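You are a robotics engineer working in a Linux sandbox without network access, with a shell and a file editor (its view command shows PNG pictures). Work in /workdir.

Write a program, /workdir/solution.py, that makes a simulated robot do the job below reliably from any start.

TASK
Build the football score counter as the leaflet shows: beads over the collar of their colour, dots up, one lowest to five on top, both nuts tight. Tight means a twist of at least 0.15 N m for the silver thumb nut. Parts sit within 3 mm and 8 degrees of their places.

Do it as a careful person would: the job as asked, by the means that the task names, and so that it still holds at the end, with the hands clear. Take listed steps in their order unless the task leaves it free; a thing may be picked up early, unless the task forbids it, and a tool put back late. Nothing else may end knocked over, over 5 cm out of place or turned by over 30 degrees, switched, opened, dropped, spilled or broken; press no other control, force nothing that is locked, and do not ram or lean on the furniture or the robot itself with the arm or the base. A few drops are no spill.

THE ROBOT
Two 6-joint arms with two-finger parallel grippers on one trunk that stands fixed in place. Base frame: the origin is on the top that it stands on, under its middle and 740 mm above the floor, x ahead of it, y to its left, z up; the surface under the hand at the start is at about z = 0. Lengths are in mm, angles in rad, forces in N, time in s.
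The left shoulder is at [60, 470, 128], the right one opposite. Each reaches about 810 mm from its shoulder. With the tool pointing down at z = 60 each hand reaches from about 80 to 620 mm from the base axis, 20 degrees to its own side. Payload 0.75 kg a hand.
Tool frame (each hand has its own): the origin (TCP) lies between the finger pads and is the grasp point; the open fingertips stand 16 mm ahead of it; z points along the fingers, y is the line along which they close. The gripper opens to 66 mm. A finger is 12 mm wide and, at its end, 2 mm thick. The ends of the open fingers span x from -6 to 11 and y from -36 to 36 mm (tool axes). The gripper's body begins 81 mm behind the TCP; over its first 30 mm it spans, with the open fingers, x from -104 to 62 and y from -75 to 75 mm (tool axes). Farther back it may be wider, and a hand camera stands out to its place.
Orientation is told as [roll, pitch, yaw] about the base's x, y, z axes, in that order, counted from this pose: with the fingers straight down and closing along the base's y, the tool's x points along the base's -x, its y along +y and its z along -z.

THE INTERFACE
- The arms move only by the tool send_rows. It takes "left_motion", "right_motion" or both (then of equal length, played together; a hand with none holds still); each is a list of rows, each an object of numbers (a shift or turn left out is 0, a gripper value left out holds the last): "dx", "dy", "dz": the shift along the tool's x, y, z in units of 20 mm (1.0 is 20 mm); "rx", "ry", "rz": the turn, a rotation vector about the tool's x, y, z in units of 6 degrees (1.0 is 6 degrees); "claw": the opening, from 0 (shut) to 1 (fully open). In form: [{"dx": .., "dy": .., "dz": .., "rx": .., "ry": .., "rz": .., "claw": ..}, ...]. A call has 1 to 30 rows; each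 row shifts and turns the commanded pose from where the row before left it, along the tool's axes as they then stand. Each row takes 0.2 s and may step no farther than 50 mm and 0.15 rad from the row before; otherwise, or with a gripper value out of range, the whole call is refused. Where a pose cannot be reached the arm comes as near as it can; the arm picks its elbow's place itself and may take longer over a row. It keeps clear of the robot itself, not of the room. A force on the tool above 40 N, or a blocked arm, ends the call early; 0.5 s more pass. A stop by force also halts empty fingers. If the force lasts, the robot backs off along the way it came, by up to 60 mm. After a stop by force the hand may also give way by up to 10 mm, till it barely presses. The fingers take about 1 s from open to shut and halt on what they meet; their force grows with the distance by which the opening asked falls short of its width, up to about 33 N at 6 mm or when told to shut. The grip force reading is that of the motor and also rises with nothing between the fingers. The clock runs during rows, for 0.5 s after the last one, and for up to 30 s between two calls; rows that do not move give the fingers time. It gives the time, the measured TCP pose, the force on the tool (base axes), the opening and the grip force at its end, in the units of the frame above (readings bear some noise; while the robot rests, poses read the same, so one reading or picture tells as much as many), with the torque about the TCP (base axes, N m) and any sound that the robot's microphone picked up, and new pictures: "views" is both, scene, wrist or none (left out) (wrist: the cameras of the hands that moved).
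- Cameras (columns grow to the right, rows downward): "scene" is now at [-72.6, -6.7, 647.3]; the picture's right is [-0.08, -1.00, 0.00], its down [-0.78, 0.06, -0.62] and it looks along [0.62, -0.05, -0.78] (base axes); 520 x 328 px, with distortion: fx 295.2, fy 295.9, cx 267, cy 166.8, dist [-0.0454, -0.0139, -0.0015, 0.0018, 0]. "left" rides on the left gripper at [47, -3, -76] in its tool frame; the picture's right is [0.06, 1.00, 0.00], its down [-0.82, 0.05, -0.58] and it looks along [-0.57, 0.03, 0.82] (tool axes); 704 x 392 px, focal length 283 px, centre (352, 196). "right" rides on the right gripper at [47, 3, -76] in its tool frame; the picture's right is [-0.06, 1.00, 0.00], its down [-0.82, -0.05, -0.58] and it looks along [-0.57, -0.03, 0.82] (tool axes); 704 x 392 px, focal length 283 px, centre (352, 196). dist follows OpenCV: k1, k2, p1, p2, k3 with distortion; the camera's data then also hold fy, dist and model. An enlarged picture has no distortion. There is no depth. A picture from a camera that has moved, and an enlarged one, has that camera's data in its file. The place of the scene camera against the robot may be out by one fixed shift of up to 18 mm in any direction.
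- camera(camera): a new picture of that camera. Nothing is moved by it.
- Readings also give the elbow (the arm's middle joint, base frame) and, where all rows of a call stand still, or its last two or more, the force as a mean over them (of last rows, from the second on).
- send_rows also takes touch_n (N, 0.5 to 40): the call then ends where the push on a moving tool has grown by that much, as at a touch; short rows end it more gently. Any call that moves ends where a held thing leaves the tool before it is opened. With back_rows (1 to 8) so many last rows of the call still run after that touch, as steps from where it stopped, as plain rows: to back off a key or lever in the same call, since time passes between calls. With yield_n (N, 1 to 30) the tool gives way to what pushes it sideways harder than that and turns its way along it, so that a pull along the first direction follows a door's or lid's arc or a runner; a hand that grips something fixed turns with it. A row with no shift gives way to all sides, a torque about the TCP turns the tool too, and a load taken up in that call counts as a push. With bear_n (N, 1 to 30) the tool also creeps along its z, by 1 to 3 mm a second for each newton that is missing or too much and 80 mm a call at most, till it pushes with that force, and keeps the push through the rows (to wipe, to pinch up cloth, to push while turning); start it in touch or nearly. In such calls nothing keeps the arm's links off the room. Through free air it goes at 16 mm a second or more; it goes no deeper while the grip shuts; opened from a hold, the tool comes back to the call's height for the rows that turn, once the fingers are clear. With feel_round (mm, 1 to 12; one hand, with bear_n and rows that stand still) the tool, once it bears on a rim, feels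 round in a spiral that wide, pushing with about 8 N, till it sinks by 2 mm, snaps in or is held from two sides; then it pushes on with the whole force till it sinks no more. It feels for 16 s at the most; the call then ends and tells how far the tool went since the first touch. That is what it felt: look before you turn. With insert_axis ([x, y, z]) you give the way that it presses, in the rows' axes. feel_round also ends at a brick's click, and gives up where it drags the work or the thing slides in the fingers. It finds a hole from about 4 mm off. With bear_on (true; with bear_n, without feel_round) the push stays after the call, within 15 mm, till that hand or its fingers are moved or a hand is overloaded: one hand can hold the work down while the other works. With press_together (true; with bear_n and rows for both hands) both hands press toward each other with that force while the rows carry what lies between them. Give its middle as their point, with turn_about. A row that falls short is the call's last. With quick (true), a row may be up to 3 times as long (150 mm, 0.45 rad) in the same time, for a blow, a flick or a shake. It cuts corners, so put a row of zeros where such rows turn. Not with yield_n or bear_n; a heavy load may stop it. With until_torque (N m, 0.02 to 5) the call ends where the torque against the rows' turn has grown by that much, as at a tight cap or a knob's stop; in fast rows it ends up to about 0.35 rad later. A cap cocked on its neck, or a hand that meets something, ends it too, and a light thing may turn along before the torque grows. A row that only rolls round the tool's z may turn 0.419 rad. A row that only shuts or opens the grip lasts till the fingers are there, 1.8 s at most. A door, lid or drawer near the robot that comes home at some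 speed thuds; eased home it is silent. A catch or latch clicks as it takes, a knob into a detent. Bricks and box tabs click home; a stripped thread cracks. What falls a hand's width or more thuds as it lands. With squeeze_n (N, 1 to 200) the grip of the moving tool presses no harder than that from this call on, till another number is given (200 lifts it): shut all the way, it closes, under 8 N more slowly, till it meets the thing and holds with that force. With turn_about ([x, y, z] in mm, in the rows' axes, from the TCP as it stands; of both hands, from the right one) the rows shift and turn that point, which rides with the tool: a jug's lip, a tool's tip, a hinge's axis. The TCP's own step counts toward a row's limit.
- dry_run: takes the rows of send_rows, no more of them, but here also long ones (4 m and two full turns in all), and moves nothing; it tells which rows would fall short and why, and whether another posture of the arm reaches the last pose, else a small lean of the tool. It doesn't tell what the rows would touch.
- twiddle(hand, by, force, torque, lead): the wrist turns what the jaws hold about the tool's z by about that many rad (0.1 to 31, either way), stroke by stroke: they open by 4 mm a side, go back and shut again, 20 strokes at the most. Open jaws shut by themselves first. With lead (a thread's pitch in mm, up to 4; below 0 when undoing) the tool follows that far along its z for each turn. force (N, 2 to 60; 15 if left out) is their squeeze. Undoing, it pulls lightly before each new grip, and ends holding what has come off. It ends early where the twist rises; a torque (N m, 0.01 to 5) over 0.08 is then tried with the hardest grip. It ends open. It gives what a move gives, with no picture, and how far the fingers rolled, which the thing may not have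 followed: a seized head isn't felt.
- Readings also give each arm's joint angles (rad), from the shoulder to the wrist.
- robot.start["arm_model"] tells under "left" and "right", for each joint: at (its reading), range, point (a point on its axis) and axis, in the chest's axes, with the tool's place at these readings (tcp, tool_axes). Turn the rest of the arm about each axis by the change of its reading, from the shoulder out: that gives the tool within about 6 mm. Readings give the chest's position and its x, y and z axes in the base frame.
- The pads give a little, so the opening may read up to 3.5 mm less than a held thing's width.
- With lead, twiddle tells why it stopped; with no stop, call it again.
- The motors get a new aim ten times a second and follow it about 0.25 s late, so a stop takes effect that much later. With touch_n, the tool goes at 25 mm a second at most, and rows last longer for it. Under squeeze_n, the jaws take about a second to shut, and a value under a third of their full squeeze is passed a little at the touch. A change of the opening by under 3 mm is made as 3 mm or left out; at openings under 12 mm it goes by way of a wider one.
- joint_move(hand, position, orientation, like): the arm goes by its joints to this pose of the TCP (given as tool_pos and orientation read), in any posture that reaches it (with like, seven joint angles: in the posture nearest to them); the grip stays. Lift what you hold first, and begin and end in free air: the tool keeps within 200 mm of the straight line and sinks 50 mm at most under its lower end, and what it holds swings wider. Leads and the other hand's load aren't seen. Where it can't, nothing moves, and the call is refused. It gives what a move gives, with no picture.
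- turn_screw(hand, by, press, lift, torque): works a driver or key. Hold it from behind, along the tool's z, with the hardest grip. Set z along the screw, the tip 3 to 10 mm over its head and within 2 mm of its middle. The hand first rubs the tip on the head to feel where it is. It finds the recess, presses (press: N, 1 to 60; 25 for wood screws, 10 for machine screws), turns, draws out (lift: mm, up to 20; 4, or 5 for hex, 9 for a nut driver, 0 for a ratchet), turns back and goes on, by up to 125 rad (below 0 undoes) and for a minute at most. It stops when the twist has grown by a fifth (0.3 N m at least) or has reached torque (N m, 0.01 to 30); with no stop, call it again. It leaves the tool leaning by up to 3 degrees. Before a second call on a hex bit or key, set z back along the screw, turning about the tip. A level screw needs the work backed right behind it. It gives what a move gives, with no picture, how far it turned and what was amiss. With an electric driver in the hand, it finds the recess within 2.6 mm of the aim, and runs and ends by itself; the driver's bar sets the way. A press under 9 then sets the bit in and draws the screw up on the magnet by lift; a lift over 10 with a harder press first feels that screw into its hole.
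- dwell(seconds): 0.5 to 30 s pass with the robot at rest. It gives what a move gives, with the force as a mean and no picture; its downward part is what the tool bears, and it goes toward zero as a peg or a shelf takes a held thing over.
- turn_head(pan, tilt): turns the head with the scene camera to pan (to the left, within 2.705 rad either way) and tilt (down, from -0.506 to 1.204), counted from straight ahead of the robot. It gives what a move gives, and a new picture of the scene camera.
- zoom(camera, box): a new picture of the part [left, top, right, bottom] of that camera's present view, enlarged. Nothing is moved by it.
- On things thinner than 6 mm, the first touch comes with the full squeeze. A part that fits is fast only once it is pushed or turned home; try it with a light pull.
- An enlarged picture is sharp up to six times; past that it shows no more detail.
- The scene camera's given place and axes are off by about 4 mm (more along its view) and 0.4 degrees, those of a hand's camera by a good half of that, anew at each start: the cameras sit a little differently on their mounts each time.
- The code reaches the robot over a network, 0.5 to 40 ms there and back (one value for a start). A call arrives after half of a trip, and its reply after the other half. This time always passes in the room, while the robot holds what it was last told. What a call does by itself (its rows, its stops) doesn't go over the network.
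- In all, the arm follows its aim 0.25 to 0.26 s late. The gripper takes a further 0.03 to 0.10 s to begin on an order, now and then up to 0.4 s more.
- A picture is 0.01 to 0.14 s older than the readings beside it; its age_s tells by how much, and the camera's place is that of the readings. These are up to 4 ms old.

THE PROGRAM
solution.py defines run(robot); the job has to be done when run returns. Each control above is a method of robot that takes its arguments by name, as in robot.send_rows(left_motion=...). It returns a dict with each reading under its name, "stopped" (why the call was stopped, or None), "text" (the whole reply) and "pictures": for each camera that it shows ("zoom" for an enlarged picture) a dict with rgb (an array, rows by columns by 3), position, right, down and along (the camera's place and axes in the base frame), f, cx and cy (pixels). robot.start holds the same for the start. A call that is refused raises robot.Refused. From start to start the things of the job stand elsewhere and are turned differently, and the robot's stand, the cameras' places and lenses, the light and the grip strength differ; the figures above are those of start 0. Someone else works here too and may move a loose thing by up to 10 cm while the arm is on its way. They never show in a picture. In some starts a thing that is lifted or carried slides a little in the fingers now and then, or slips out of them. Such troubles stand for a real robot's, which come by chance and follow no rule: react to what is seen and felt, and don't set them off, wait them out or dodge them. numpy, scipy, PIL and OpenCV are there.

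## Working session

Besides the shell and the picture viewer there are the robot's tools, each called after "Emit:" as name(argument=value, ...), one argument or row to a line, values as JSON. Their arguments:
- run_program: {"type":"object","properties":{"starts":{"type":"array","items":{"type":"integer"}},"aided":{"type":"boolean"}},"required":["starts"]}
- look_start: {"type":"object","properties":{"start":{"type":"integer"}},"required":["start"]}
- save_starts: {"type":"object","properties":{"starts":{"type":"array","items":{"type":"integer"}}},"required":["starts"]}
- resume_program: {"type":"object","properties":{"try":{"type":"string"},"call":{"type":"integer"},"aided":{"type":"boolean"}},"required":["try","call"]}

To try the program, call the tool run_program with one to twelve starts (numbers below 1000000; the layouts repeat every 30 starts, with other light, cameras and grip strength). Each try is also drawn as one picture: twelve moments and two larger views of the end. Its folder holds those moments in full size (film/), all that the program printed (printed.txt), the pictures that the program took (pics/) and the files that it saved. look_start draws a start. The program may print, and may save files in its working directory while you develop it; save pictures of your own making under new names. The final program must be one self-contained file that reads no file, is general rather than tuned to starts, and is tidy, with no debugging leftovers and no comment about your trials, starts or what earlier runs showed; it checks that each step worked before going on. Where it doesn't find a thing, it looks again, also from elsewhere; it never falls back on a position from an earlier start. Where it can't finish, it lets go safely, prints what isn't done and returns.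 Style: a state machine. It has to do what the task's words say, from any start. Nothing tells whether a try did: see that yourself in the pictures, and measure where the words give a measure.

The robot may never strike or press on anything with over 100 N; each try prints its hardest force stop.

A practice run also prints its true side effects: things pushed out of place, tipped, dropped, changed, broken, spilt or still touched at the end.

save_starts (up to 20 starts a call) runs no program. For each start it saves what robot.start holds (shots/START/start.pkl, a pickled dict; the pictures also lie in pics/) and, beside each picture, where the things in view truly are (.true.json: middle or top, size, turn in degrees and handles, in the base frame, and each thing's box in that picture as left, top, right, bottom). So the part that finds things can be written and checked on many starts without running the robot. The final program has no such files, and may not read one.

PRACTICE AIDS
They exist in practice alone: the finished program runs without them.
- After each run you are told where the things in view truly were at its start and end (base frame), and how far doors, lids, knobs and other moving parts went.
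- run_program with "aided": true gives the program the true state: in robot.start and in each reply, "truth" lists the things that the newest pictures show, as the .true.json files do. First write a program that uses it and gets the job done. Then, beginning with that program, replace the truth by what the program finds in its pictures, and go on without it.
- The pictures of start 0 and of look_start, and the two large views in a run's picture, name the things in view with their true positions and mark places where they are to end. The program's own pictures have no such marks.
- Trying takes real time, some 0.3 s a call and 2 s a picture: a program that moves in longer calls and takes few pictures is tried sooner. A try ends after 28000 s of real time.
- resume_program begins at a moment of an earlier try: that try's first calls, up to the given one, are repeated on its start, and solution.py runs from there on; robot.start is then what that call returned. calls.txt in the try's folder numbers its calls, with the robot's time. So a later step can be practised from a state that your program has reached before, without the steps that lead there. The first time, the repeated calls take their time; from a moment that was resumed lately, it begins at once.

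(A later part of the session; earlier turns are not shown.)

```bash
cd /workdir && cat src/e_room.py src/g_parts.py src/h_survey.py
```

```text
# ---------------------------------------------------------------- obstacles and routes

# The hand behind its fingers, as boxes in the tool's frame: rail, its two ends, camera, motor, wrist.
HAND_BOXES = np.array([[(-30, -76, -110), (28, 76, -81)], [(-30, -76, -81), (28, -16, -64)],
                       [(-30, 16, -81), (28, 76, -64)], [(25, -15, -100), (64, 15, -68)],
                       [(-128, -26, -155), (-25, 26, -98)], [(-35, -40, -230), (35, 40, -110)]], float)
LINK_RADIUS = 45.0
FAR = 30.0    # clearances are not told beyond this


class Block:
    """A box, or a cylinder along its own z, that the hands keep clear of."""

    def __init__(self, where, half, barrel=False):
        self.pose, self.half, self.barrel = where, np.asarray(half, float), barrel
        self.extent = np.abs(where[:3, :3]) @ self.half

    def distance(self, points):
        local = np.abs(self.pose[:3, :3].T @ (points - self.pose[:3, 3]).T)
        if self.barrel:
            return outside(np.stack([np.hypot(local[0], local[1]), local[2]]) - self.half[1:, None])
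        return outside(local - self.half[:, None])

    def corners(self):
        level = around(24) if self.barrel else np.array([(1, 1, 0), (1, -1, 0), (-1, -1, 0), (-1, 1, 0)])
        return apply(self.pose, np.concatenate([level + UP, level - UP]) * self.half)


def outside(beyond):
    """Signed distances from a solid, given for each of its bounds how far the points lie beyond it."""
    return np.linalg.norm(beyond.clip(0), axis=0) + beyond.max(0).clip(max=0)


def box_between(frame, low, high):
    return Block(frame @ pose(None, np.add(low, high) / 2), np.subtract(high, low) / 2)


def post(place, radius, low, high):
    return Block(pose(None, [place[0], place[1], (low + high) / 2]), [radius, radius, (high - low) / 2], True)


def box_points(low, high, pitch):
    """Points on the faces of a box."""
    grid = np.array(list(itertools.product(*[np.linspace(a, b, int((b - a) / pitch) + 2) for a, b in zip(low, high)])))
    return grid[np.any(np.isclose(grid, low) | np.isclose(grid, high), 1)]


@functools.lru_cache(64)
def hand_points(opening, pitch):
    finger = finger_points(opening, pitch * 0.7)
    return np.concatenate([finger, finger * [1, -1, 1]] + [box_points(*box, pitch) for box in HAND_BOXES])


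def arm_blocks(arm):
    upper, fore, tool = arm.linkage.links(arm.posture)
    links = [Block(frame @ pose(None, [0, 0, length / 2]), [LINK_RADIUS, LINK_RADIUS, length / 2 + 30], True)
             for frame, length in ((upper, arm.linkage.upper), (fore, arm.linkage.fore))]
    fingers = [box_between(tool, (-w, -arm.opening / 2 - t, z - 26), (w, arm.opening / 2 + t, z))
               for w, t, z in ((13, 9, 16), (21, 16, -10), (28, 23, -36))]
    return links + fingers + [box_between(tool, *box) for box in HAND_BOXES]


def clearance(arm, postures, blocks, opening=None, pitch=9, floor=0.0, laden=True):
    """For each posture, how near the hand, what it holds and the forearm come to the blocks or the table."""
    _, fore, tool = arm.linkage.links(np.reshape(postures, (-1, 6)))
    local = hand_points(round(arm.opening if opening is None else opening), pitch)
    if arm.part and laden:
        local = np.concatenate([local, apply(arm.hold, arm.part.points())])
    hand = tool[:, :3].astype(np.float32) @ np.c_[local, np.ones(len(local))].T.astype(np.float32)
    along = fore[:, :3, 2:3] * np.linspace(0, arm.linkage.fore, 11) + fore[:, :3, 3:]
    nearest = np.minimum(hand[:, 2].min(1) - floor, FAR).astype(float)
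    for points, radius in ((hand, 0.0), (along, LINK_RADIUS)):
        low, high = points.min(2), points.max(2)
        for block in blocks:
            first, last = np.float32(block.pose[:3, 3] + np.outer((-1, 1), block.extent + FAR + radius))
            rows = np.flatnonzero(np.all((last > low) & (first < high), 1))
            some = points[rows]
            row, point = np.nonzero(np.all((some > first[:, None]) & (some < last[:, None]), 1))
            if len(row):
                np.minimum.at(nearest, rows[row], block.distance(some[row, :, point]) - radius)
    return nearest


def stride(arm, a, b):
    """Roughly the way (mm) that the tool goes between two postures, and the angle that it turns by."""
    tools = arm.linkage.tool(np.linspace(a, b, 7))
    turns = Rotation.from_matrix(np.swapaxes(tools[:-1, :3, :3], 1, 2) @ tools[1:, :3, :3]).magnitude()
    return 6 * np.linalg.norm(np.diff(tools[:, :3, 3], axis=0), axis=1).max(), 6 * turns.max()


def find_route(arm, goal, blocks, margin, opening=None):
    """Postures between which the arm can go straight by its joints, from its own to `goal`."""
    ends = np.array([arm.posture, goal])
    end_tools = arm.linkage.tool(ends)
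    end_room = clearance(arm, ends, blocks, opening, 16)

    def free(a, b):
        way, turn = stride(arm, a, b)
        postures = np.linspace(a, b, int((way + 130 * turn) / 14) + 2)
        off = np.linalg.norm(arm.linkage.tool(postures)[:, None, :3, 3] - end_tools[:, :3, 3], axis=2)
        needed = np.minimum(margin, (end_room - 2 - 0.15 * np.abs(end_room) + 0.15 * off).min(1))
        return all(np.all(clearance(arm, postures[k::4], blocks, opening, 16) >= needed[k::4])
                   for k in (2, 0, 1, 3) if k < len(postures))

    def length(a, b):
        return np.linalg.norm((a - b) * [450, 400, 300, 200, 200, 120], axis=-1)

    if free(*ends):
        return [goal]
    dice = np.random.default_rng(0)
    for scatter in (15, 50, 110):
        stops = []
        for end, other, tool in zip(ends, ends[::-1], end_tools):
            inward = unit((arm.linkage.shoulder - tool[:3, 3]) * [1, 1, 0])
            shifts = [UP * rise + inward * back + dice.normal(0, scatter, 3) * [1, 1, 0.3]
                      for rise in (30, 70, 120, 170, 220) for back in (0, 0, 40, 90, 160)]
            tried = arm.linkage.posture([shifted(tool, shift) for shift in shifts])
            tried[:, 2] = tried[:, 2].clip(arm.linkage.limits[0, 2] + 0.05)
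            tried[:, 3:] += dice.uniform(0, scatter / 110, (len(tried), 1)) * (other - tried)[:, 3:]
            tried = tried[arm.linkage.allows(tried) & (clearance(arm, tried, blocks, opening, 16) >= margin)]
            stops.append([end] + [q for q in tried if free(end, q)])
        pairs = sorted(itertools.product(*stops), key=lambda p: length(ends[0], p[0]) + length(*p) + length(p[1], goal))
        for a, b in pairs[1:120]:
            if free(a, b):
                return [q for q in (a, b) if min(length(q, ends)) > 0] + [goal]
    raise Blocked(f"the {arm.name} arm finds no free way")


def plan_path(arm, goal, blocks, margin=20.0, opening=None):
    """The postures, one a row, that take the arm to `goal` along a free route."""
    path = [arm.posture]
    for stop in find_route(arm, goal, blocks, margin, opening):
        way, turn = stride(arm, path[-1], stop)
        rows = int(max(way / 36, turn / 0.115, np.abs(stop - path[-1]).max() / 0.16) + 3)
        path += list(path[-1] + eased(rows)[:, None] * (stop - path[-1]))
    return path[1:]


def travel(arm, goal, blocks, margin=20.0, opening=None, then=()):
    """Takes the arm to a posture, if the robot accepts the way there and on to the postures `then`."""
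    arm.sync()
    path = plan_path(arm, goal, blocks, margin, opening)
    if not arm.accepts(path + list(then)):
        raise Blocked(f"the {arm.name} arm would meet the robot's body")
    stopped = arm.follow(path, claw=opening)
    if stopped:
        raise Trouble(f"the {arm.name} arm was stopped on its way: {stopped}")

# ---------------------------------------------------------------- finding the loose parts

LEEWAY = [8, 8, 8, 0.3, 0.3, 0.3]
FLIP = pose(spin(0, np.pi))
GOOD_FIT = 0.33


def directions(count):
    """Unit vectors spread evenly over the sphere, the first one straight up."""
    z = np.linspace(1, -1, count)
    a = np.arange(count) * np.pi * (3 - 5 ** 0.5)
    return np.stack([np.sqrt(1 - z * z) * np.cos(a), np.sqrt(1 - z * z) * np.sin(a), z], 1)


def turns_near(turn, cone, count=160):
    """The orientation `turn`, leant every way by up to `cone`."""
    return [turn @ swing(UP, axis) for axis in directions(count) if axis[2] >= np.cos(cone) - 1e-9]


def seek(picture, shape, centre, turns, reach, pitch, keep):
    """The few poses whose edges match the picture best, among these orientations and shifts across the view."""
    sight = centre - picture.eye
    steps = np.arange(-(reach // pitch), reach // pitch + 1) * pitch
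    shifts = np.array([(u, v, 0) for u in steps for v in steps if np.hypot(u, v) <= reach]) @ swing(UP, sight).T
    blur = max(1, round(0.6 * pitch * picture.f / norm(sight)))
    poses, found = np.tile(np.eye(4), (len(shifts), 1, 1)), []
    poses[:, :3, 3] = centre + shifts
    for turn in turns:
        poses[:, :3, :3] = turn
        scores = score_poses(picture, shape(-sight @ turn), poses, blur)
        found.append((scores.max(), poses[scores.argmax()].copy()))
    return [where for _, where in sorted(found, key=lambda f: -f[0])[:keep]]


def read_dots(picture, where):
    """For one to five dots: how well the bead's face agrees, and the turn at which the first dot lies.
    Also tells whether the whole face is in sight."""
    out = around(120)
    ring = np.array([radius * out + BEAD_HEIGHT / 2 * UP for radius in DOT_RING + np.array([-1.2, 0, 1.2])])
    pixels = picture.project(apply(where, ring))
    light, a, b = np.moveaxis(picture.sample(pixels), -1, 0)
    shown = picture.shows(pixels).all(0)
    white = ndimage.white_tophat((light - np.hypot(a, b)).mean(0), 17, mode="wrap")
    white = np.clip(white / max(0.8 * white.max(), 20), 0, 1)
    angles = np.arctan2(out[:, 1], out[:, 0])
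    agreement, turns = [], []
    for dots in range(1, 6):
        apart = np.abs((angles - angles[:, None] + np.pi / dots) % (2 * np.pi / dots) - np.pi / dots)
        pattern = np.clip((0.25 - apart) / 0.15 + 0.5, 0, 1) * shown
        match = 2 * pattern @ white / ((pattern ** 2).sum(1) + (white ** 2) @ shown + 1e-6)
        agreement.append(match.max())
        turns.append(angles[match.argmax()])
    return np.array(agreement), np.array(turns), shown.all()


class Part:
    """A loose part. Its kind is "red" or "blue" (a bead), "nut" or "bar"."""

    def __init__(self, kind, where, dots=0):
        self.kind, self.pose, self.dots = kind, where, dots
        self.round = kind != "bar"
        self.half = {"bar": BAR_HALF, "nut": np.array([NUT_RADIUS, NUT_RADIUS, NUT_HEIGHT / 2])}.get(
            kind, np.array([BEAD_RADIUS, BEAD_RADIUS, BEAD_HEIGHT / 2]))
        self.width = 2 * self.half[1]

    def __str__(self):
        return {"bar": "the end bar", "nut": "a thumb nut"}.get(self.kind, f"the {self.kind} bead {self.dots}")

    @property
    def centre(self):
        return self.pose[:3, 3]

    @property
    def tilt(self):
        return angle(self.pose[:3, 2], UP)

    def block(self):
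        return Block(self.pose, self.half, self.round)

    def points(self):
        """Points on its surface, in its own frame."""
        if not self.round:
            return box_points(-self.half, self.half, 8)
        rings = [(NUT_RADIUS, self.half[2]), (NUT_RADIUS, NUT_NECK), (BOSS_RADIUS, -self.half[2])]
        rings = rings if self.kind == "nut" else [(BEAD_RADIUS - 0.5, z * self.half[2]) for z in (-1, 1)]
        return np.concatenate([radius * around(16) + level * UP for radius, level in rings])

    def shape(self, eye):
        if self.kind in RODS:
            return bead_shape(eye, self.kind)
        return nut_shape(eye) if self.round else bar_shape(eye)

    def locate(self, picture, guess, reach, cone):
        """Seeks the part within `reach` mm and a turn by `cone` of a guessed pose. Tells how well it fits."""
        scale = picture.f / norm(guess[:3, 3] - picture.eye)
        turns = turns_near(guess[:3, :3], cone)
        if not self.round:
            yaws = np.arange(-min(cone, 0.35), min(cone, 0.35) + 1e-6, 5 * RAD)
            turns = [turn @ spin(2, yaw) for yaw in yaws for turn in turns_near(guess[:3, :3], cone, 60)]
        near, pitch = max(3.0, 0.5 * scale), max(1.0 if self.round else 2.0, reach / 16)
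        keep = 20 if cone > 2 else 6
        fit = max((fit_shape(picture, self.shape, start, LEEWAY, [max(2 * pitch * scale, 4), max(scale, 3), near])
                   for start in seek(picture, self.shape, guess[:3, 3], turns, reach, pitch, keep)), key=Fit.quality)
        if self.kind in RODS:
            fit = self.read(picture, fit.pose, near)
        elif self.round and scale > 4:
            fit = max((fit_shape(picture, functools.partial(nut_shape, ribs=True), fit.pose @ pose(spin(2, a * RAD)),
                                 LEEWAY, [1.5 * near, 3, 3]) for a in np.arange(0, 15, 3.75)), key=Fit.quality)
        elif not self.round:
            fit = fit_shape(picture, self.shape, fit.pose, LEEWAY, [3])
        self.pose = fit.pose
        return fit.quality()

    def read(self, picture, where, near):
        """Fits a bead with its dots. Learns its number from them, or from a bare face which side they are on."""
        side = unit(picture.eye - where[:3, 3]) @ where[:3, 2]
        facing = where if side > 0 else where @ FLIP
        agreement, angles, whole = read_dots(picture, facing)
        best = int(agreement.argmax())
        if self.dots and agreement[self.dots - 1] > agreement[best] - 0.1:
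            best = self.dots - 1
        if agreement[best] < 0.7 or abs(side) < 0.25:
            if whole and abs(side) > 0.6 and agreement.max() < 0.4:
                where, self.dots = facing @ FLIP, self.dots * (side < 0)
            return fit_shape(picture, self.shape, where, LEEWAY, [near, 3])
        fit = fit_shape(picture, functools.partial(bead_shape, colour=self.kind, dots=best + 1),
                        facing @ pose(spin(2, angles[best])), LEEWAY, [2 * near, near, 3])
        agreement = read_dots(picture, fit.pose)[0]
        if agreement[best] > max(0.85, np.delete(agreement, best).max() + 0.1):
            self.dots = best + 1
        return fit

# ---------------------------------------------------------------- surveying the table

CELL, BOARD_TOP = 1.5, 8.0
TABLE = np.dstack(np.meshgrid(np.arange(690, -30, -CELL), np.arange(660, -660, -CELL), [BOARD_TOP], indexing="ij"))
SLAT_HALF, SLAT_PLACES = np.array([20.0, 4.0, 4.0]), [(66, -40, 8), (66, 40, 8)]
LEAFLET_LEAN, LEAFLET_LENGTH = 27 * RAD, 300.0


def disc(radius):
    size = 2 * round(radius / CELL) + 1
    return cv2.getStructuringElement(cv2.MORPH_ELLIPSE, (size, size))


def opened(mask, radius):
    return cv2.morphologyEx(mask.astype(np.uint8), cv2.MORPH_OPEN, disc(radius)) > 0


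def share_round(mask, radius):
    """For each cell, the share of a disc round it that the mask fills."""
    kernel = disc(radius).astype(np.float32)
    return cv2.filter2D(mask.astype(np.float32), -1, kernel / kernel.sum())


def depth_in(mask):
    """For each cell, how far (mm) it lies within the mask."""
    return cv2.distanceTransform(mask.astype(np.uint8), cv2.DIST_L2, 5).clip(max=999) * CELL


def at_points(cells, points):
    """The values of the cells under these points of the table."""
    index = np.rint((TABLE[0, 0, :2] - points[..., :2]) / CELL).astype(int).clip(0, np.array(cells.shape) - 1)
    return cells[index[..., 0], index[..., 1]]


def patches(mask, least):
    """The points of each patch of a mask that covers at least so many square mm, the largest first."""
    _, labels, stats, _ = cv2.connectedComponentsWithStats(mask.astype(np.uint8))
    return [TABLE[labels == k] for k in np.argsort(-stats[:, 4]) if k and stats[k, 4] * CELL ** 2 >= least]


def large(mask, least):
    """The patches of a mask that cover at least so many square mm."""
    _, labels, stats, _ = cv2.connectedComponentsWithStats(mask.astype(np.uint8))
    return mask & (stats[labels, 4] * CELL ** 2 >= least)


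def rectangle(points):
    """The frame of the smallest rectangle round level points, with x along its longer side, and its half sides."""
    middle, size, turn = cv2.minAreaRect(points[:, :2].astype(np.float32))
    return standing(*middle, turn * RAD + np.pi / 2 * (size[0] < size[1])), np.sort(size)[::-1] / 2


def peaks(score, least, apart, most):
    """The points of the table at which a score is highest, so many mm from one another."""
    score, found = score.copy(), []
    while score.max() >= least and len(found) < most:
        row, column = np.unravel_index(score.argmax(), score.shape)
        found.append(TABLE[row, column])
        cv2.circle(score, (int(column), int(row)), round(apart / CELL), 0, -1)
    return found


class Clutter(Block):
    """Whatever lies on the cells of a mask, up to a height."""

    def __init__(self, mask, height):
        super().__init__(pose(None, [300, 0, height / 2]), [400, 700, height / 2])
        self.height, self.aside = height, depth_in(~mask) - depth_in(mask)

    def distance(self, points):
        return outside(np.stack([at_points(self.aside, points), points[:, 2] - self.height]))


class TopView(Picture):
    """The table as if seen from straight above, made of pictures from one place and sorted by colour."""

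    def __init__(self, pictures):
        rgb, self.seen = np.zeros(TABLE.shape, np.uint8), np.zeros(TABLE.shape[:2], bool)
        for picture in pictures:
            pixels = picture.project(TABLE)
            shown = picture.shows(pixels, 1)
            rgb[shown] = picture.sample(pixels, picture.rgb)[shown]
            self.seen |= shown
        eye = pictures[0].eye
        cy, cx = (TABLE[0, 0] - eye)[:2] / CELL + 0.5
        super().__init__({"rgb": rgb, "f": (eye[2] - BOARD_TOP) / CELL, "cx": cx, "cy": cy, "position": eye,
                          "right": -Y_AXIS, "down": -X_AXIS, "along": -UP})
        r, g, b = np.moveaxis(np.log(cv2.GaussianBlur(rgb.astype(np.float32), (0, 0), 0.8) + 8), -1, 0)
        tones = np.dstack([r - g, b - g, g])
        shown = tones[self.seen]
        greenness = -shown[:, 0] - shown[:, 1]
        green = np.median(shown[greenness >= np.percentile(greenness, 85)], 0)
        green = np.median(shown[np.linalg.norm((shown - green)[:, :2], axis=1) < 0.1], 0)
        red, blue, light = np.moveaxis(tones - green, -1, 0)
        self.foreign = self.seen & (blue + 0.25 * red > 0.06)
        self.colours = {"red": self.seen & (red > 0.6), "blue": self.seen & (blue - 0.5 * red > 0.35)}
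        self.coloured = self.colours["red"] | self.colours["blue"]
        self.dark = self.foreign & ~self.coloured & (light < -0.33)
        self.wood = self.seen & ~self.foreign & ~self.coloured & (red > 0.17)
        self.cloth = self.seen & ~self.foreign & (red < 0.12)
        self.table = self.hull(TABLE[opened(self.cloth | self.wood, 12)][::7], 6)

    def holds(self, mask, points):
        """Whether the mask lies where these points of the room are seen."""
        return self.sample(self.project(points), mask.astype(np.uint8))

    def foot_guess(self, stacks):
        """The pose at which the foot's colours match best, or None."""
        solid = self.dark | self.coloured
        likely = (share_round(solid, 40) > 0.5) & (share_round(self.dark, 60) > 0.1)
        for mask in self.colours.values():
            likely &= share_round(mask, 60) > 0.015
        places = TABLE[::2, ::2][likely[::2, ::2]] * [1, 1, 0]
        rim = box_points(np.r_[-FOOT_HALF, -9], np.r_[FOOT_HALF, 9], 20)
        rim = rim[rim[:, 2] == 9] * [1, 1, 0]
        marks = [(solid, rim * 0.9 + UP * FOOT_HEIGHT), (~self.dark, rim[np.any(np.abs(rim[:, :2]) == FOOT_HALF, 1)] * 1.25)]
        for colour, count in stacks.items():
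            pile = [(PILE_BASE + k * BEAD_HEIGHT) * UP + 9 * out for k in range(1, count + 1) for out in around(3)]
            marks.append((self.colours[colour], RODS[colour] + np.array([*(17 * around(12) + UP * COLLAR_TOP), *pile])))
        yaws = np.arange(0, 360, 5) * RAD
        scores = [sum(self.holds(mask, places[:, None] + points @ spin(2, yaw).T).mean(1) for mask, points in marks)
                  for yaw in (yaws if len(places) else ())]
        if not scores or np.max(scores) < 2.6:
            return None
        turn, place = np.unravel_index(np.argmax(scores), np.shape(scores))
        return standing(*places[place, :2], yaws[turn])

    def boards(self):
        """The boards, and the two slats that one of them carries if they are in sight."""
        frames = [rectangle(points) for points in patches(opened(self.wood, 9), 12000) if abs(points[:, 1].mean()) < 520]
        blocks = [box_between(frame, np.r_[-half, 0], np.r_[half, BOARD_TOP]) for frame, half in frames]
        edges = Edges()
        for place, side in itertools.product(SLAT_PLACES, (-1, 1)):
            middle = place + side * SLAT_HALF[1] * Y_AXIS + 4 * UP
            edges.line(middle - 16 * X_AXIS, middle + 16 * X_AXIS, side * Y_AXIS, 8, ANY, "slat")
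        ends = [frame @ pose(spin(2, side * np.pi / 2)) for frame, _ in frames for side in (-1, 1)]
        self.hidden = depth_in(self.wood) < 3
        scores = score_poses(self, edges.done(), ends, 2) if ends else [0]
        if np.max(scores) > 0.25:
            blocks += [Block(ends[np.argmax(scores)] @ pose(None, place), SLAT_HALF + [2, 2, 4]) for place in SLAT_PLACES]
        return blocks

    def leaflet(self):
        """The leaflet, which leans back from the line where it stands, as a list of one block or none."""
        for points in patches(opened(self.foreign & (TABLE[..., 0] > 300) & (np.abs(TABLE[..., 1]) < 480), 20), 8000):
            y = np.unique(points[:, 1])
            x = np.array([points[points[:, 1] == value, 0].min() for value in y])
            lines = [np.polyfit(y[k:k + 100], x[k:k + 100], 1) for k in range(0, len(y) - 100, 10)]
            on = max((np.abs(np.polyval(line, y) - x) < 3 for line in lines), key=np.sum, default=y < y)
            if on.sum() * CELL > 250:
                line, middle = np.polyfit(y[on], x[on], 1), (y[on].min() + y[on].max()) / 2
                frame = standing(np.polyval(line, middle), middle, -np.arctan(line[0])) @ pose(spin(1, LEAFLET_LEAN))
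                half = np.ptp(y[on]) / 2 + 15
                return [box_between(frame, (-3, -half, 0), (12, half, LEAFLET_LENGTH))]
        return []

    def guesses(self, kind, free):
        """Poses at which a part of this kind may lie, going by the cells that `free` marks."""
        plain = self.foreign & ~self.coloured & free
        if kind == "bar":
            frames = [rectangle(points) for mask in (self.dark, plain) for points in patches(opened(mask & free, 9), 1500)]
            return [pose(frame[:3, :3], self.at_height(self.project(frame[:3, 3] + UP * BOARD_TOP), 14))
                    for frame, half in frames if 30 < half[0] < 85 and half[1] < 40]
        if kind == "nut":
            inner, outer = share_round(plain, 12), share_round(self.foreign & ~self.coloured, 24)
            score = (inner - 0.3 * share_round(self.dark & free, 12)) / share_round(free, 12).clip(0.6) - (4 * outer - inner) / 3
        else:
            score = share_round(self.colours[kind] & free, 15) / share_round(free, 15).clip(0.6)
        return [pose(None, self.at_height(self.project(point), 14))
                for point in peaks(cv2.GaussianBlur(score, (0, 0), 2), 0.4, 27, 9)]


class Head:
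    """The scene camera, turned to the table. `shift` is how far it is found to be from its given place."""

    def __init__(self, robot):
        self.robot, self.shift, self.pan, self.shot = robot, np.zeros(3), None, None

    def turn(self, pan):
        if pan != self.pan:
            self.robot.turn_head(pan=pan, tilt=1.0)
        self.pan = pan

    def placed(self, shot):
        picture = Picture(shot)
        picture.pose = shifted(picture.pose, self.shift)
        return picture

    def zoom(self, box):
        return self.placed(self.robot.zoom(camera="scene", box=[float(v) for v in box])["pictures"]["zoom"])

    def look(self, at, span):
        return self.zoom(zoom_box(self.shot, apply(inv(shot_pose(self.shot)), at - self.shift), span))

    def top_view(self):
        self.shot = self.robot.camera(camera="scene")["pictures"]["scene"]
        whole = self.placed(self.shot)
        corners = [whole.size * (left, top) for top in (0.27, 0.58) for left in (0.06, 0.335, 0.61)]
        return TopView([whole] + [self.zoom(np.r_[corner, corner + whole.size / 3]) for corner in corners])
```

```bash
cd /workdir && cat src/i_plans.py
```

```text
# ---------------------------------------------------------------- the room

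CLUTTER_HEIGHT = 42.0


class Room:
    """What is known of the table: the counter as far as it is built, the part wanted next, and all else."""

    def __init__(self, arms):
        self.arms, self.in_way, self.foot, self.part = arms, arms, None, None
        self.stacks, self.barred, self.nuts = dict.fromkeys(RODS, 0), False, []
        self.boards, self.leaflet, self.bare = [], [], {}
        self.wish = None    # an arm, and a point of the foot that it has to reach
        self.clutter = [post((300, 0), 300, 0, ROD_TOP)]
        self.mounts = [post((0, 0), 60, 0, 100)] + [post(arm.linkage.shoulder, radius, 0, height) for arm in arms
                                                    for radius, height in ((70, 170), (125, 22))]
        self.body = self.mounts + [post((0, 0), 60, 100, 450)]

    def later(self):
        """The room as a later step finds it, with the idle arm out of the way."""
        room = copy.copy(self)
        room.in_way = []
        return room

    def rod(self, colour, height=0.0):
        return apply(self.foot, RODS[colour] + UP * height)

    def pile(self, colour):
        return PILE_BASE + self.stacks[colour] * BEAD_HEIGHT

    def foot_shape(self, eye, tips=True):
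        return foot_shape(eye, self.stacks, self.barred, self.nuts, tips)

    def base(self):
        return box_between(self.foot, np.r_[-FOOT_HALF, 0], np.r_[FOOT_HALF, FOOT_HEIGHT])

    def uprights(self):
        """The counter without its base."""
        blocks = [post(self.rod(colour), radius, FOOT_HEIGHT, top) for colour in RODS for radius, top in
                  ((ROD_RADIUS, ROD_TOP), (COLLAR_RADIUS, COLLAR_TOP), (BEAD_RADIUS, self.pile(colour)))]
        if self.barred:
            blocks.append(Block(self.foot @ pose(None, UP * (BAR_TOP - BAR_HALF[2])), BAR_HALF))
        return blocks + [post(self.rod(colour), NUT_RADIUS, BAR_TOP, BAR_TOP + NUT_HEIGHT) for colour in self.nuts]

    def counter(self):
        return [] if self.foot is None else [self.base()] + self.uprights()

    def things(self, arm):
        """All that an arm keeps clear of, but for the boards and the wanted part."""
        other = [block for a in self.in_way if a is not arm for block in arm_blocks(a)]
        return self.body + other + self.leaflet + self.clutter + self.counter()

    def blocks(self, arm):
        return self.things(arm) + self.boards + ([self.part.block()] if self.part else [])

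    def take_in(self, view):
        """Notes the boards, the leaflet, all that lies about, and how much bare room each cell has round it."""
        self.boards, self.leaflet = view.boards(), view.leaflet() or self.leaflet
        known = view.behind(self.counter() + self.leaflet + ([self.part.block()] if self.part else []), 6)
        self.clutter = [Clutter(opened(view.foreign & ~known, 4.5), CLUTTER_HEIGHT)]
        taken = view.behind(self.counter() + [board for board in self.boards if board.pose[2, 3] >= BOARD_TOP])
        self.bare = {level: depth_in(~opened(~mask, 3) & ~taken) for mask, level in ((view.cloth, 0.0), (view.wood, BOARD_TOP))}

    def open_to(self, view, kind, heaps):
        """The cells of a view in which a loose part of this kind can be told from what else is there.
        The corners of large things look much like nuts, so these count only with `heaps`."""
        fixed = self.uprights() + self.leaflet + self.mounts + [self.base()] * (kind not in RODS)
        free = view.table & view.seen & ~view.behind(fixed, 3)
        if kind == "nut" and not heaps:
            free &= depth_in(~large(opened((view.foreign | view.coloured) & free, 3), 5000)) > 6
        return free

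    def rest(self, part, eye):
        """Slides a part along the line of sight, which tells little of distance, till it rests on something."""
        slides = np.arange(-45, 15, 0.5)[:, None] * unit(part.centre - eye)
        points = (apply(part.pose, part.points()) + slides[:, None]).reshape(-1, 3)
        gaps = [Block(b.pose, b.half - [3, 3, 0]).distance(points) for b in self.boards + [self.base()]]
        touching = np.min(gaps + [points[:, 2]], 0).reshape(len(slides), -1).min(1) <= 0
        if touching.any():
            part.pose = shifted(part.pose, slides[touching.argmax()])


# ---------------------------------------------------------------- plans for the hands

HOVER, LIFT = 55.0, 45.0
SPARE = 14.0    # by so much the fingers open wider than a part
DEPTH = 9.0    # so far ahead of the TCP a part is held
UPRIGHT_REACH = 514.0    # so far from its shoulder a hand can stand upright over a rod
TRAILER_LENGTH = 92.0    # the foot follows a rod that is drawn along like a trailer of this length

Grasp = collections.namedtuple("Grasp", "cost arm hold tool")
Fitting = collections.namedtuple("Fitting", "cost colour tool lowest")
Shift = collections.namedtuple("Shift", "cost arm colour tool by")


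def cheapest(plans):
    """The plan that costs least, or None if none can be done."""
    return min((plan for plan in plans if plan and np.isfinite(plan.cost)), key=lambda plan: plan.cost, default=None)


def plain_hold(part, lean=0.0, rise=0.0, along=0.0):
    """The part's pose between the fingers: the tool leans about the line along which they close,
    and grips by `rise` above the part's waist and by `along` off its middle."""
    turn = spin(1, lean) @ TOOL_DOWN
    waist = (NUT_HEIGHT / 2 + NUT_NECK) / 2 * (part.kind == "nut")
    return pose(turn, UP * DEPTH - turn @ [along, 0, waist + rise])


def round_about(where, hold, count=24):
    """The tool's poses that have a held thing at `where`, turned about its own axis in so many steps."""
    spins = np.tile(np.eye(4), (count, 1, 1))
    spins[:, :3, :3] = spin(2, np.arange(count) * 2 * np.pi / count)
    return where @ spins @ inv(hold)


def moved(tools, by):
    tools = np.array(tools)
    tools[..., :3, 3] += by
    return tools


def backed(tools, by):
    return moved(tools, -by * tools[..., :3, 2])


def strain(arm, postures):
    """A cost of postures that grows near the joints' limits and near postures that have failed."""
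    spare = np.minimum(postures - arm.linkage.limits[0], arm.linkage.limits[1] - postures)
    cost = (12 * (0.35 - spare).clip(0)).sum(-1) + 0.6 * np.abs(postures[..., 3]) + 0.5 * np.abs(postures[..., 5])
    return cost + sum(25 * (1 - np.linalg.norm(postures - q, axis=-1) / 0.6).clip(0) for q in arm.failed)


def grasp_costs(room, arm, tools, opening, lift=LIFT):
    """The cost of coming to each of these poses with open fingers; infinite where it cannot be done."""
    postures = arm.linkage.posture(np.stack([backed(tools, by) for by in (0, 12, 30, HOVER)] + [moved(tools, lift * UP)], 1))
    costs = np.where(arm.linkage.allows(postures, 0.02).all(1), strain(arm, postures[:, 0]), np.inf)
    for blocks, floor, stages, least, ample in ((room.boards, 0.0, 1, 1.5, 4), (room.things(arm), -FAR, 5, 2, 12)):
        rows = np.flatnonzero(np.isfinite(costs))
        if len(rows):
            free = clearance(arm, postures[rows, :stages], blocks, opening, floor=floor, laden=False)
            free = free.reshape(len(rows), -1).min(1)
            costs[rows] += np.where(free < least, np.inf, 1.5 * (ample - free).clip(0))
    return costs


def grasps(room, part, arms, leans=range(-168, 169, 12)):
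    """For each arm and lean the best way to take a part, the cheapest first."""
    where, found = part.pose, []
    if part.round:
        where = pose(swing(UP, where[:3, 2]) @ spin(2, np.arctan2(where[1, 2], where[0, 2])), part.centre)
    places = np.array(list(itertools.product((0, 2, 4, 6.5), (0,) if part.round else (0, 16, -16, 32, -32))))
    for arm, lean in itertools.product(arms, leans):
        holds = [plain_hold(part, lean * RAD, rise * np.sign(where[2, 2]), along) for rise, along in places]
        tools = np.concatenate([round_about(where, hold, 24 if part.round else 2) for hold in holds])
        costs = np.repeat(np.abs(places) @ [1.5, 0.5], len(tools) // len(places)) + 6 * np.abs(tools[:, 2, 1]) + 0.1 * abs(lean)
        steep = tools[:, 2, 2] < -np.cos(58 * RAD)
        if steep.any():
            tools, costs = tools[steep], costs[steep] + grasp_costs(room, arm, tools[steep], part.width + SPARE)
            found.append(Grasp(costs.min(), arm, inv(tools[costs.argmin()]) @ part.pose, tools[costs.argmin()]))
    return sorted((grasp for grasp in found if np.isfinite(grasp.cost)), key=lambda grasp: grasp.cost)


def seat(room, part, colour, bottom):
    """The pose of a part that is on its rod, or for the bar on both, with its underside at this height."""
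    return room.foot @ pose(None, (RODS[colour] if part.round else 0) + UP * (bottom + part.half[2]))


def final_level(room, part):
    return {"bar": SHOULDER, "nut": BAR_TOP}.get(part.kind) or room.pile(part.kind)


def roll_range(room, arm, tool, opening=44):
    """The first and the last angle of the longest free roll of a hand that stands at this pose."""
    postures = np.tile(arm.linkage.posture(tool), (27, 1))
    postures[:, 5] = np.linspace(-2.6, 2.6, 27)
    free = (clearance(arm, postures, room.body + room.leaflet, opening, 16, laden=False) > 12) & arm.linkage.allows(postures)
    runs = [list(run) for fine, run in itertools.groupby(range(27), free.__getitem__) if fine]
    return postures[max(runs, key=len, default=[0]), 5][[0, -1]]


def fitting_on(room, arm, part, colour, hold, near=None):
    """The best pose of the tool that has a held part just over a rod, and how low its underside can go."""
    tools = round_about(seat(room, part, colour, ROD_TOP), hold, 24 if part.round else 2)
    end = final_level(room, part)
    levels = np.r_[ROD_TOP + 14, np.linspace(ROD_TOP, end, int((ROD_TOP - end) / 6) + 2)]
    postures = arm.linkage.posture(np.stack([moved(tools, UP * (level - ROD_TOP)) for level in levels], 1))
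    fine = np.logical_and.accumulate(arm.linkage.allows(postures, 0.02), 1)
    free = np.zeros(fine.shape)
    if fine.any():
        free[fine] = clearance(arm, postures[fine], room.things(arm), part.width + 8, laden=False)
    lowest = levels[(np.logical_and.accumulate(free >= 3.5, 1).sum(1) - 1).clip(0)]
    costs = strain(arm, postures[:, 1]) + 0.5 * (15 - free[:, :2].min(1)).clip(0)
    costs += 0.15 * (lowest - end) + 2 * (lowest - end - 70).clip(0)
    if near is not None:
        costs += 10 * np.linalg.norm(postures[:, 1] - near, axis=1)
    if part.kind == "nut":
        first, last = roll_range(room, arm, tools[0])
        costs += 4 * np.abs(postures[:, 1, 5] - first - 0.3) + 3 * (first - last) + 16 if last - first > 1.5 else np.inf
        costs += 0.03 * norm(room.rod(colour) - arm.linkage.shoulder)
    costs[lowest > max(end, SHOULDER - 2 * BEAD_HEIGHT) + 1e-6] = np.inf
    return Fitting(costs.min(), colour, tools[costs.argmin()], lowest[costs.argmin()])


def next_rods(room):
    """The rods that the next nut may go on. The foot may turn along with that nut,
    which must not take the other rod out of reach."""
    risks = {colour: overreach(room, room.foot @ pose(None, rod) @ pose(spin(2, -0.35)) @ pose(None, -rod))
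             for colour, rod in RODS.items() if colour not in room.nuts}
    return [colour for colour, risk in risks.items() if risk <= max(0, min(risks.values()))]


def best_fitting(room, arm, part, hold):
    """How a part that is held so is best put on, or None. A nut must be in line with the hand."""
    if part.kind == "nut":
        colours = next_rods(room) * bool(angle(hold[:3, 2], -UP) < 8 * RAD)
    else:
        colours = [part.kind] * bool(part.dots) if part.round else ["red"]
    return cheapest(fitting_on(room, arm, part, colour, hold) for colour in colours)


def direct_grasp(room, part, options):
    """The best of these grasps from which the part can be put on, or None."""
    best = None
    for grasp in options:
        if best and grasp.cost > best.cost:
            break
        fitting = best_fitting(room, grasp.arm, part, grasp.hold)
        if fitting:
            best = cheapest([best, grasp._replace(cost=grasp.cost + fitting.cost)])
    return best


def able_arms(room, kind):
    """The arms that can put a part of this kind on, if they hold it well."""
    part = Part(kind, None, 1)
    holds = [plain_hold(part, lean * RAD) for lean in (0, 24, -24, 36, -36, 12, -12)]
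    return [arm for arm in room.arms if any(best_fitting(room.later(), arm, part, hold) for hold in holds)]


def layings(room, arm, part, hold, able):
    """Poses of the tool at which to let go of a held part on bare spots near the arms `able`, the best first.
    Upright is best; a nut also stands aslant, and round parts lie on their sides."""
    turns = np.array([pose(spin(2, yaw * RAD) @ spin(1, pitch * RAD) @ TOOL_DOWN)
                      for yaw in range(0, 360, 20) for pitch in range(-56, 57, 8)])
    held = turns @ hold
    tilts = np.arccos(held[:, 2, 2].clip(-1, 1)) / RAD
    costs = np.select([tilts < 24, (np.abs(tilts - 48) < 12) & (part.kind == "nut"), np.abs(tilts - 91) < 17],
                      [0.7 * tilts, 45, 70 + np.abs(tilts - 88)], 200 + tilts)
    keep = costs < costs.min() + 60
    turns, held, tilts, costs = turns[keep], held[keep], tilts[keep], costs[keep]
    bodies = part.points() @ np.swapaxes(held[:, :3, :3], 1, 2)
    reach = {a: np.linalg.norm((TABLE - a.linkage.shoulder)[..., :2], axis=2) for a in room.arms}
    awkward = 0.1 * (np.maximum(reach[arm], np.min([reach[a] for a in able], 0)) - 500).clip(0)
    awkward += 0.15 * (np.abs(TABLE[..., :2] - [275, 0]) - [95, 280]).clip(0).sum(-1)
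    found = []
    for level, bare in room.bare.items():
        score = (bare > 25) * (20 + 0.4 * bare.clip(max=52) - awkward - 0.02 * np.abs(TABLE[..., 1]))
        for spot in peaks(score, 1, 55, 8) + peaks((bare > 25) * (20 - awkward), 1, 20, 12 * (arm not in able)):
            spot = spot * [1, 1, 0] + UP * (level + 1.5)
            tools = moved(turns, spot - held[:, :3, 3] - UP * bodies[..., 2:].min(1))
            margins = at_points(bare, spot + bodies).min(1)
            total = costs + at_points(awkward, spot) + np.where(margins < 6, np.inf, 0.3 * (36 - margins).clip(0))
            total[margins >= 6] += grasp_costs(room, arm, tools[margins >= 6], part.width + SPARE)
            for _ in range((1 if tilts[total.argmin()] < 24 else 3) if part.round else 6):
                k = total.argmin()
                found.append(Grasp(total[k], arm, hold, tools[k]))
                total[np.linalg.norm(tools[:, :3, 0] - tools[k, :3, 0], axis=1) < 0.6] = np.inf
    return sorted((laying for laying in found if np.isfinite(laying.cost)), key=lambda laying: laying.cost)


def relay_grasp(room, part, options):
    """The best of these grasps for laying the part down anew, or None."""
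    able, best = able_arms(room, part.kind) or room.arms, None
    for grasp in sorted((g._replace(cost=g.cost + 50 * (g.arm not in able)) for g in options), key=lambda g: g.cost):
        if best and grasp.cost > best.cost:
            break
        for laying in layings(room, grasp.arm, part, grasp.hold, able)[:1]:
            best = cheapest([best, grasp._replace(cost=grasp.cost + laying.cost)])
    return best


def best_laying(room, arm, part, hold):
    """Where to lay down a held part so that an arm that is able to put it on can best take it, or None.
    Also tells whether it can be put on straight from there."""
    able, best, onward = able_arms(room, part.kind) or room.arms, None, {}
    for laying in layings(room, arm, part, hold, able)[:30 if part.round and arm in able else 150]:
        if best and laying.cost + 20 > best.cost:
            break
        lying = Part(part.kind, laying.tool @ hold, 1)
        if lying.tilt < 24 * RAD:
            flat = swing(lying.pose[:3, 2], UP) @ lying.pose[:3, :3]
            lying.pose = pose(flat, lying.centre)
            lying.pose[2, 3] = apply(laying.tool @ hold, lying.points())[:, 2].min() - 1.5 + lying.half[2]
        options = grasps(room.later(), lying, able, range(-72, 73, 12))
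        direct = direct_grasp(room.later(), lying, options)
        far = 0.2 * min(norm(lying.centre - a.linkage.shoulder) for a in able)
        cost = laying.cost + (direct.cost if direct else 60 + options[0].cost if options else 60 + far)
        best, onward[cost] = cheapest([best, laying._replace(cost=cost)]), bool(direct)
    return best, bool(best) and onward[best.cost]


def beyond_reach(arm, point, foot):
    """By how much a point of a foot, or of each of several, lies beyond where this hand can stand upright."""
    x, y = np.moveaxis(foot[..., :2, 3] + foot[..., :2, :3] @ point - arm.linkage.shoulder[:2], -1, 0)
    swivel = np.abs(np.arctan2(y, x)) - SWIVEL + 0.06
    return np.maximum(np.hypot(x, y) - UPRIGHT_REACH, swivel * np.hypot(x, y))


def overreach(room, foot):
    """By how much a rod lies beyond where a hand can turn its nut, or the wished point beyond the wished hand."""
    beyond = [np.min([beyond_reach(arm, rod, foot) for arm in room.arms], 0) for rod in RODS.values()]
    return np.max(beyond + ([beyond_reach(*room.wish, foot)] if room.wish else []), 0)


def can_finish(room):
    """Whether the bar and the nuts can be put on where the foot stands."""
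    nut = Part("nut", None)
    return bool(room.barred or able_arms(room, "bar")) and all(
        cheapest(fitting_on(room.later(), arm, nut, colour, plain_hold(nut)) for arm in room.arms)
        for colour in RODS if colour not in room.nuts)


def dragged(foot, colour, by):
    """The foot's pose after one of its rods has been drawn along; it swings in behind like a trailer."""
    rod = foot[:3, :3] @ RODS[colour]
    askew = np.arctan2(np.cross(by, rod)[2], by @ rod)
    turn = spin(2, 2 * np.arctan(np.tan(askew / 2) * np.exp(-norm(by[:2]) / TRAILER_LENGTH)) - askew)
    return pose(turn @ foot[:3, :3], foot[:3, 3] + rod + by * [1, 1, 0] - turn @ rod)


def drags(room):
    """Pairs of a rod and a step of it that slide the foot freely to within reach, the slightest first."""
    tried = [(colour, length * way) for colour in RODS for length in range(16, 150, 6) for way in around(36)]
    feet = np.array([dragged(room.foot, *drag) for drag in tried])
    rim = box_points(np.r_[-FOOT_HALF, 4], np.r_[FOOT_HALF, 5], 12)
    rim = rim[(rim[:, 2] == 4) & np.any(np.abs(rim[:, :2]) == FOOT_HALF, 1)]

    def free(foot):
        return np.min([block.distance(apply(foot, rim)) for block in room.body + room.leaflet + room.clutter + room.boards], 0)

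    costs = np.array([norm(gap(room.foot, foot) * [1, 1, 0, 0, 0, 50]) for foot in feet])
    beyond = overreach(room, feet)
    costs += np.where(beyond > -4, np.inf, 2 * (beyond + 10).clip(0))
    now, found = free(room.foot), []
    for k in np.argsort(costs)[:np.isfinite(costs).sum()]:
        colour, by = tried[k]
        if len(found) < 40 and all(np.all(free(dragged(room.foot, colour, share * by)) >= np.minimum(now - 1, 6))
                                   for share in (1, 0.75, 0.5, 0.25)):
            found.append((costs[k] + (16 - free(feet[k]).min()).clip(0), k))
    return [tried[k] for _, k in sorted(found)]


def best_shift(room):
    """How to bring the foot within reach by one of its rods, or None."""
    for colour, by in drags(room)[:16]:
        after, plans = copy.copy(room), []
        after.foot = dragged(room.foot, colour, by)
        for arm in room.arms if can_finish(after) else ():
            heights = np.arange(SHOULDER - 18, room.pile(colour) + 14, -25)
            holds = [pose(spin(1, lean * RAD) @ TOOL_DOWN, 2 * UP) for lean in (0, 20, -20, 40, -40, 60, -60, 85, -85)]
            tools = np.concatenate([round_about(pose(None, room.rod(colour, z)), hold) for z in heights for hold in holds])
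            costs = 0.06 * tools[:, 2, 3] + 4 * tools[:, 2, 2] + grasp_costs(room, arm, tools, 36, 6)
            costs += grasp_costs(after, arm, moved(tools, by), 36, 6)
            plans.append(Shift(costs.min(), arm, colour, tools[costs.argmin()], by))
        if cheapest(plans):
            return cheapest(plans)
    return None


def sight_postures(room, arm, colours, near):
    """Postures close to `near`, the best first, from which the camera sees the ends of these rods past the hand."""
    start = arm.linkage.tool(near)
    tip = np.mean([room.rod(colour, ROD_TOP) for colour in colours], 0)
    ahead = unit(np.cross(start[:3, 1], -UP) * [1, 1, 0])
    side = np.cross(ahead, UP)
    tools = [moved(pose(rot(lean * RAD * side), tip) @ pose(None, -tip) @ start, -back * ahead + aside * side + rise * UP)
             for lean in (-20, 0, 20) for back in (0, 15, 30, 45, 65) for aside in (-45, -25, 0, 25, 45) for rise in (12, 30, 55)]
    postures = arm.linkage.posture(tools)
    postures = postures[arm.linkage.allows(postures, 0.02)]
    picture = Picture(arm.robot.start["pictures"][arm.name])
    arm.cover(picture)
    arm.cover(picture, part=True)
    marks = np.array([[room.rod(colour, z) + 6 * out for z in (SHOULDER - 10, SHOULDER, ROD_TOP) for out in around(6)]
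                      for colour in colours])
    corners = apply(room.foot, [(x, y, FOOT_HEIGHT) for x in (-55, 0, 55) for y in (-38, 38)])
    costs = []
    for q, tool in zip(postures, arm.linkage.tool(postures)):
        picture.pose = tool @ arm.mount()
        ends = picture.shows(picture.project(marks), 12).mean(1)
        costs.append(6 * norm(q - near) - 10 * ends.max() - 4 * ends.mean() - 1.5 * picture.shows(picture.project(corners)).mean())
    postures = postures[np.argsort(costs)[:30]]
    return postures[clearance(arm, postures, room.blocks(arm)) >= 8] if len(postures) else postures
```

```bash
cd /workdir && cat src/j_skills.py
```

```text
# ---------------------------------------------------------------- looks and moves that the job is made of

SEATED_BAR, SEATED_NUT = BAR_TOP - BAR_HALF[2] + 0.6, BAR_TOP + NUT_HEIGHT / 2 + 0.6
TIGHT = 0.32    # the twist that is read, of which the wrist's friction takes a little


def park(room, arm):
    """Takes an arm aside, out of the scene camera's view of the table."""
    goal = arm.linkage.posture(pose(TOOL_DOWN, [280, 430 * np.sign(arm.linkage.shoulder[1]), 250]))
    if np.abs(goal - arm.posture).max() > 0.08:
        travel(arm, goal, room.blocks(arm))


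def rise(room, arm, height=ROD_TOP + 30):
    """Lifts the hand straight up, as far toward this height as it is free to go."""
    tools = moved(np.tile(arm.tool, (12, 1, 1)), np.linspace(0, height - arm.tool[2, 3], 12)[:, None] * UP)
    postures = arm.linkage.posture(tools)
    free = clearance(arm, postures, room.things(arm), pitch=16)
    count = np.logical_and.accumulate(arm.linkage.allows(postures, 0.05) & (free >= min(free[0] - 1, 15))).sum()
    if count and tools[count - 1, 2, 3] > arm.tool[2, 3] + 20:
        arm.glide(tools[count - 1], 130)


def search(room, view, look, wanted, passed, heaps):
    """The wanted part as a view and enlarged pictures show it, else a bead whose dots do not show, else None."""
    guesses = view.guesses(wanted.kind, room.open_to(view, wanted.kind, heaps))
    if wanted.kind == "nut":
        sides = [np.sign(arm.linkage.shoulder[1]) for arm in able_arms(room, "nut")]
        guesses[:2] = sorted(guesses[:2], key=lambda guess: np.sign(guess[1, 3]) not in sides)
    stuck = [] if wanted.kind == "nut" else [seat(room, wanted, wanted.kind, SHOULDER + 8)]
    likely = []
    for guess in guesses + stuck:
        if sum(norm((guess[:3, 3] - place)[:2]) < 15 for place in passed) > 1:
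            continue
        part, on_table = Part(wanted.kind, guess), guess[2, 3] < SHOULDER
        picture = look(guess[:3, 3], 60 if part.round else 150)
        picture.hidden |= picture.behind(room.uprights() * bool(on_table), 1)
        quality = part.locate(picture, guess, 16, {"nut": np.pi, "bar": 0.6}.get(part.kind, 1.6))
        log("  seen", part.kind, part.dots, part.centre, "tilt", part.tilt / RAD, "q", quality)  # DEV
        if quality > 0.5 and part.dots in (0, wanted.dots):
            if on_table:
                room.rest(part, picture.eye)
            if part.dots or (quality > 0.6 and not wanted.dots):
                return part
            likely.append((quality, part))
    return max(likely, key=lambda found: found[0], default=(0, None))[1]


def straightened(part):
    """Sets a round part upright where it seems to lean so little that it must lie flat."""
    if part.round and part.tilt < 9 * RAD:
        part.pose = pose(swing(part.pose[:3, 2], UP) @ part.pose[:3, :3], part.centre)


def look_closely(arm, part, reach):
    """Finds a part near the hand anew. Tells whether it is there."""
    guess, dots = part.pose, part.dots
    picture = arm.look(part.centre, 45 + 2 * reach) if part.round else arm.look()
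    quality = part.locate(picture, guess, reach, 0.45)
    log("  close", part, "by", part.centre - guess[:3, 3], "tilt", part.tilt / RAD, "turned", angle(part.pose[:3, 2], guess[:3, 2]) / RAD, "q", quality)  # DEV
    if quality < GOOD_FIT:
        part.pose, part.dots = guess, dots
    return quality >= GOOD_FIT


def regauge(arm):
    """Measures how the part sits in the fingers."""
    part, before = arm.part, arm.hold
    part.pose = arm.tool @ before
    if not (arm.holds(part) and (look_closely(arm, part, 7) or look_closely(arm, part, 18))):
        raise Trouble(f"{part} is not in the fingers as it should be")
    arm.hold = inv(arm.tool) @ part.pose
    if part.kind == "nut" and angle(arm.hold[:3, 2], before[:3, 2]) < 3.5 * RAD:
        arm.hold[:3, :3] = before[:3, :3]
    log("  hold", arm.hold[:3, 3], "axis", arm.hold[:3, 2] / RAD, "open", arm.opening, "force", arm.read("grasp_force"))  # DEV


def sight_foot(room, picture, colours, least):
    """Corrects the foot's place by a picture of the hand's camera, so that the ends of these rods come out right.
    Tells whether at least such a share of their edges was found."""
    fit = fit_foot(picture, room.foot_shape, room.foot, [4, 4, 1, 0.004, 0.004, 0.04])
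    tip = np.mean([RODS[colour] for colour in colours], 0) + ROD_TOP * UP
    log("  foot by", apply(fit.pose, tip) - apply(room.foot, tip), gap(room.foot, fit.pose)[5] / RAD, np.array([fit.found(g) for g in ("tip", "rod", "box", "collar")]).T.ravel())  # DEV
    if fit.found("tip")[0] < least or fit.quality() < 0.4:
        return False
    level = standing(0, 0, yaw_of(fit.pose))
    room.foot = shifted(level, (apply(fit.pose, tip) - apply(level, tip)) * [1, 1, 0])
    return True


def next_bead_shows(room, picture, foot, colour):
    """Whether a rod carries one bead more than is known; None where that bead would not stand out."""
    seen = copy.copy(room)
    seen.foot = foot
    bead = post(seen.rod(colour), BEAD_RADIUS - 1.5, seen.pile(colour), seen.pile(colour) + BEAD_HEIGHT - 1)
    nearest = min(RODS, key=lambda c: norm(seen.rod(c) - picture.eye))
    blocks = [block for block in seen.uprights() if nearest != colour or block.half[0] == ROD_RADIUS
              or norm((block.pose[:3, 3] - seen.rod(colour))[:2]) < 1]
    shown = colour_mask(picture, colour)[picture.behind([bead]) & ~picture.behind(blocks, 1.0)]
    log("  rim", colour, room.stacks[colour] + 1, len(shown), shown.mean() if len(shown) else None)  # DEV
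    return bool(shown.mean() > 0.25) if len(shown) > 15 else None


def seat_error(head, part, where):
    """How far above its seat `where` the scene camera sees a part; infinite if it is not on the rods."""
    picture = head.look(where[:3, 3], 60 if part.round else 150)
    quality = part.locate(picture, where, 9, 0.3)
    (_, height), *_ = np.linalg.lstsq(np.c_[part.centre - picture.eye, -UP], where[:3, 3] - picture.eye, rcond=None)
    aside = norm(np.cross(unit(part.centre - picture.eye), where[:3, 3] + height * UP - picture.eye))
    log("  seat", part, "height", height, "aside", aside, "tilt", part.tilt / RAD, "q", quality)  # DEV
    return height if quality > 0.42 and aside < 4 and part.tilt < (12 if part.round else 4) * RAD else np.inf


def underside(arm):
    return (arm.tool @ arm.hold)[2, 3] - arm.part.half[2]


def grip_nut(room, arm, colour, nut, angle_wanted, squeeze):
    """Lets go of a nut that is on its rod, rolls to this angle of the wrist, and takes it anew."""
    arm.synced = False
    arm.let_go(42)
    arm.roll(angle_wanted - arm.posture[5], 0.4)
    if not look_closely(arm, nut, 6) or norm((nut.centre - room.rod(colour))[:2]) > 12:
        raise Trouble("the nut is not on its rod")
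    room.foot = shifted(room.foot, (nut.centre - room.rod(colour)) * [1, 1, 0])
    nut.pose = pose(None, nut.centre)
    goal = nearest_turn(round_about(nut.pose, plain_hold(nut), 360), arm.tool)
    miss = gap(arm.tool, goal)
    if norm(miss[:2]) > 1.3 or abs(miss[2]) > 2.5 or norm(miss[3:]) > 1.5 * RAD:
        arm.settle(goal, DEPTH * UP, 1.0, 2.0, 3)
        arm.synced = False
    arm.grip(0, squeeze)
    log("  nut z", nut.centre[2], "miss", miss[:3], gap(arm.tool, goal)[:3], "open", arm.opening, "J6", arm.posture[5])  # DEV
    if not arm.holds(nut):
        raise Trouble("the fingers have missed the nut")


def nearest_turn(tools, to):
    return tools[np.argmax((tools[:, :3, :3] * to[:3, :3]).sum((1, 2)))]


def twist_home(arm, press):
    """Bears down on a nut, which keeps the foot from turning along, and turns it bit by bit. Tells the twist."""
    arm.send(arm.linkage.posture([moved(arm.aim, -share * press * UP) for share in (0.25, 0.5, 0.75, 1)]))
    twists = [0.0, 0.0]
    for _ in range(22):
        arm.roll(0.04, 0.02)
        twists.append(float(arm.read("torque")[2]))
        if min(twists[-2:]) > TIGHT - 0.03 or twists[-1] > TIGHT + 0.08:
            break
    log("  twists", np.array(twists[2:]), "F", arm.read("wrist_force"))  # DEV
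    return float(np.convolve(twists, [0.5, 0.5]).max())
```

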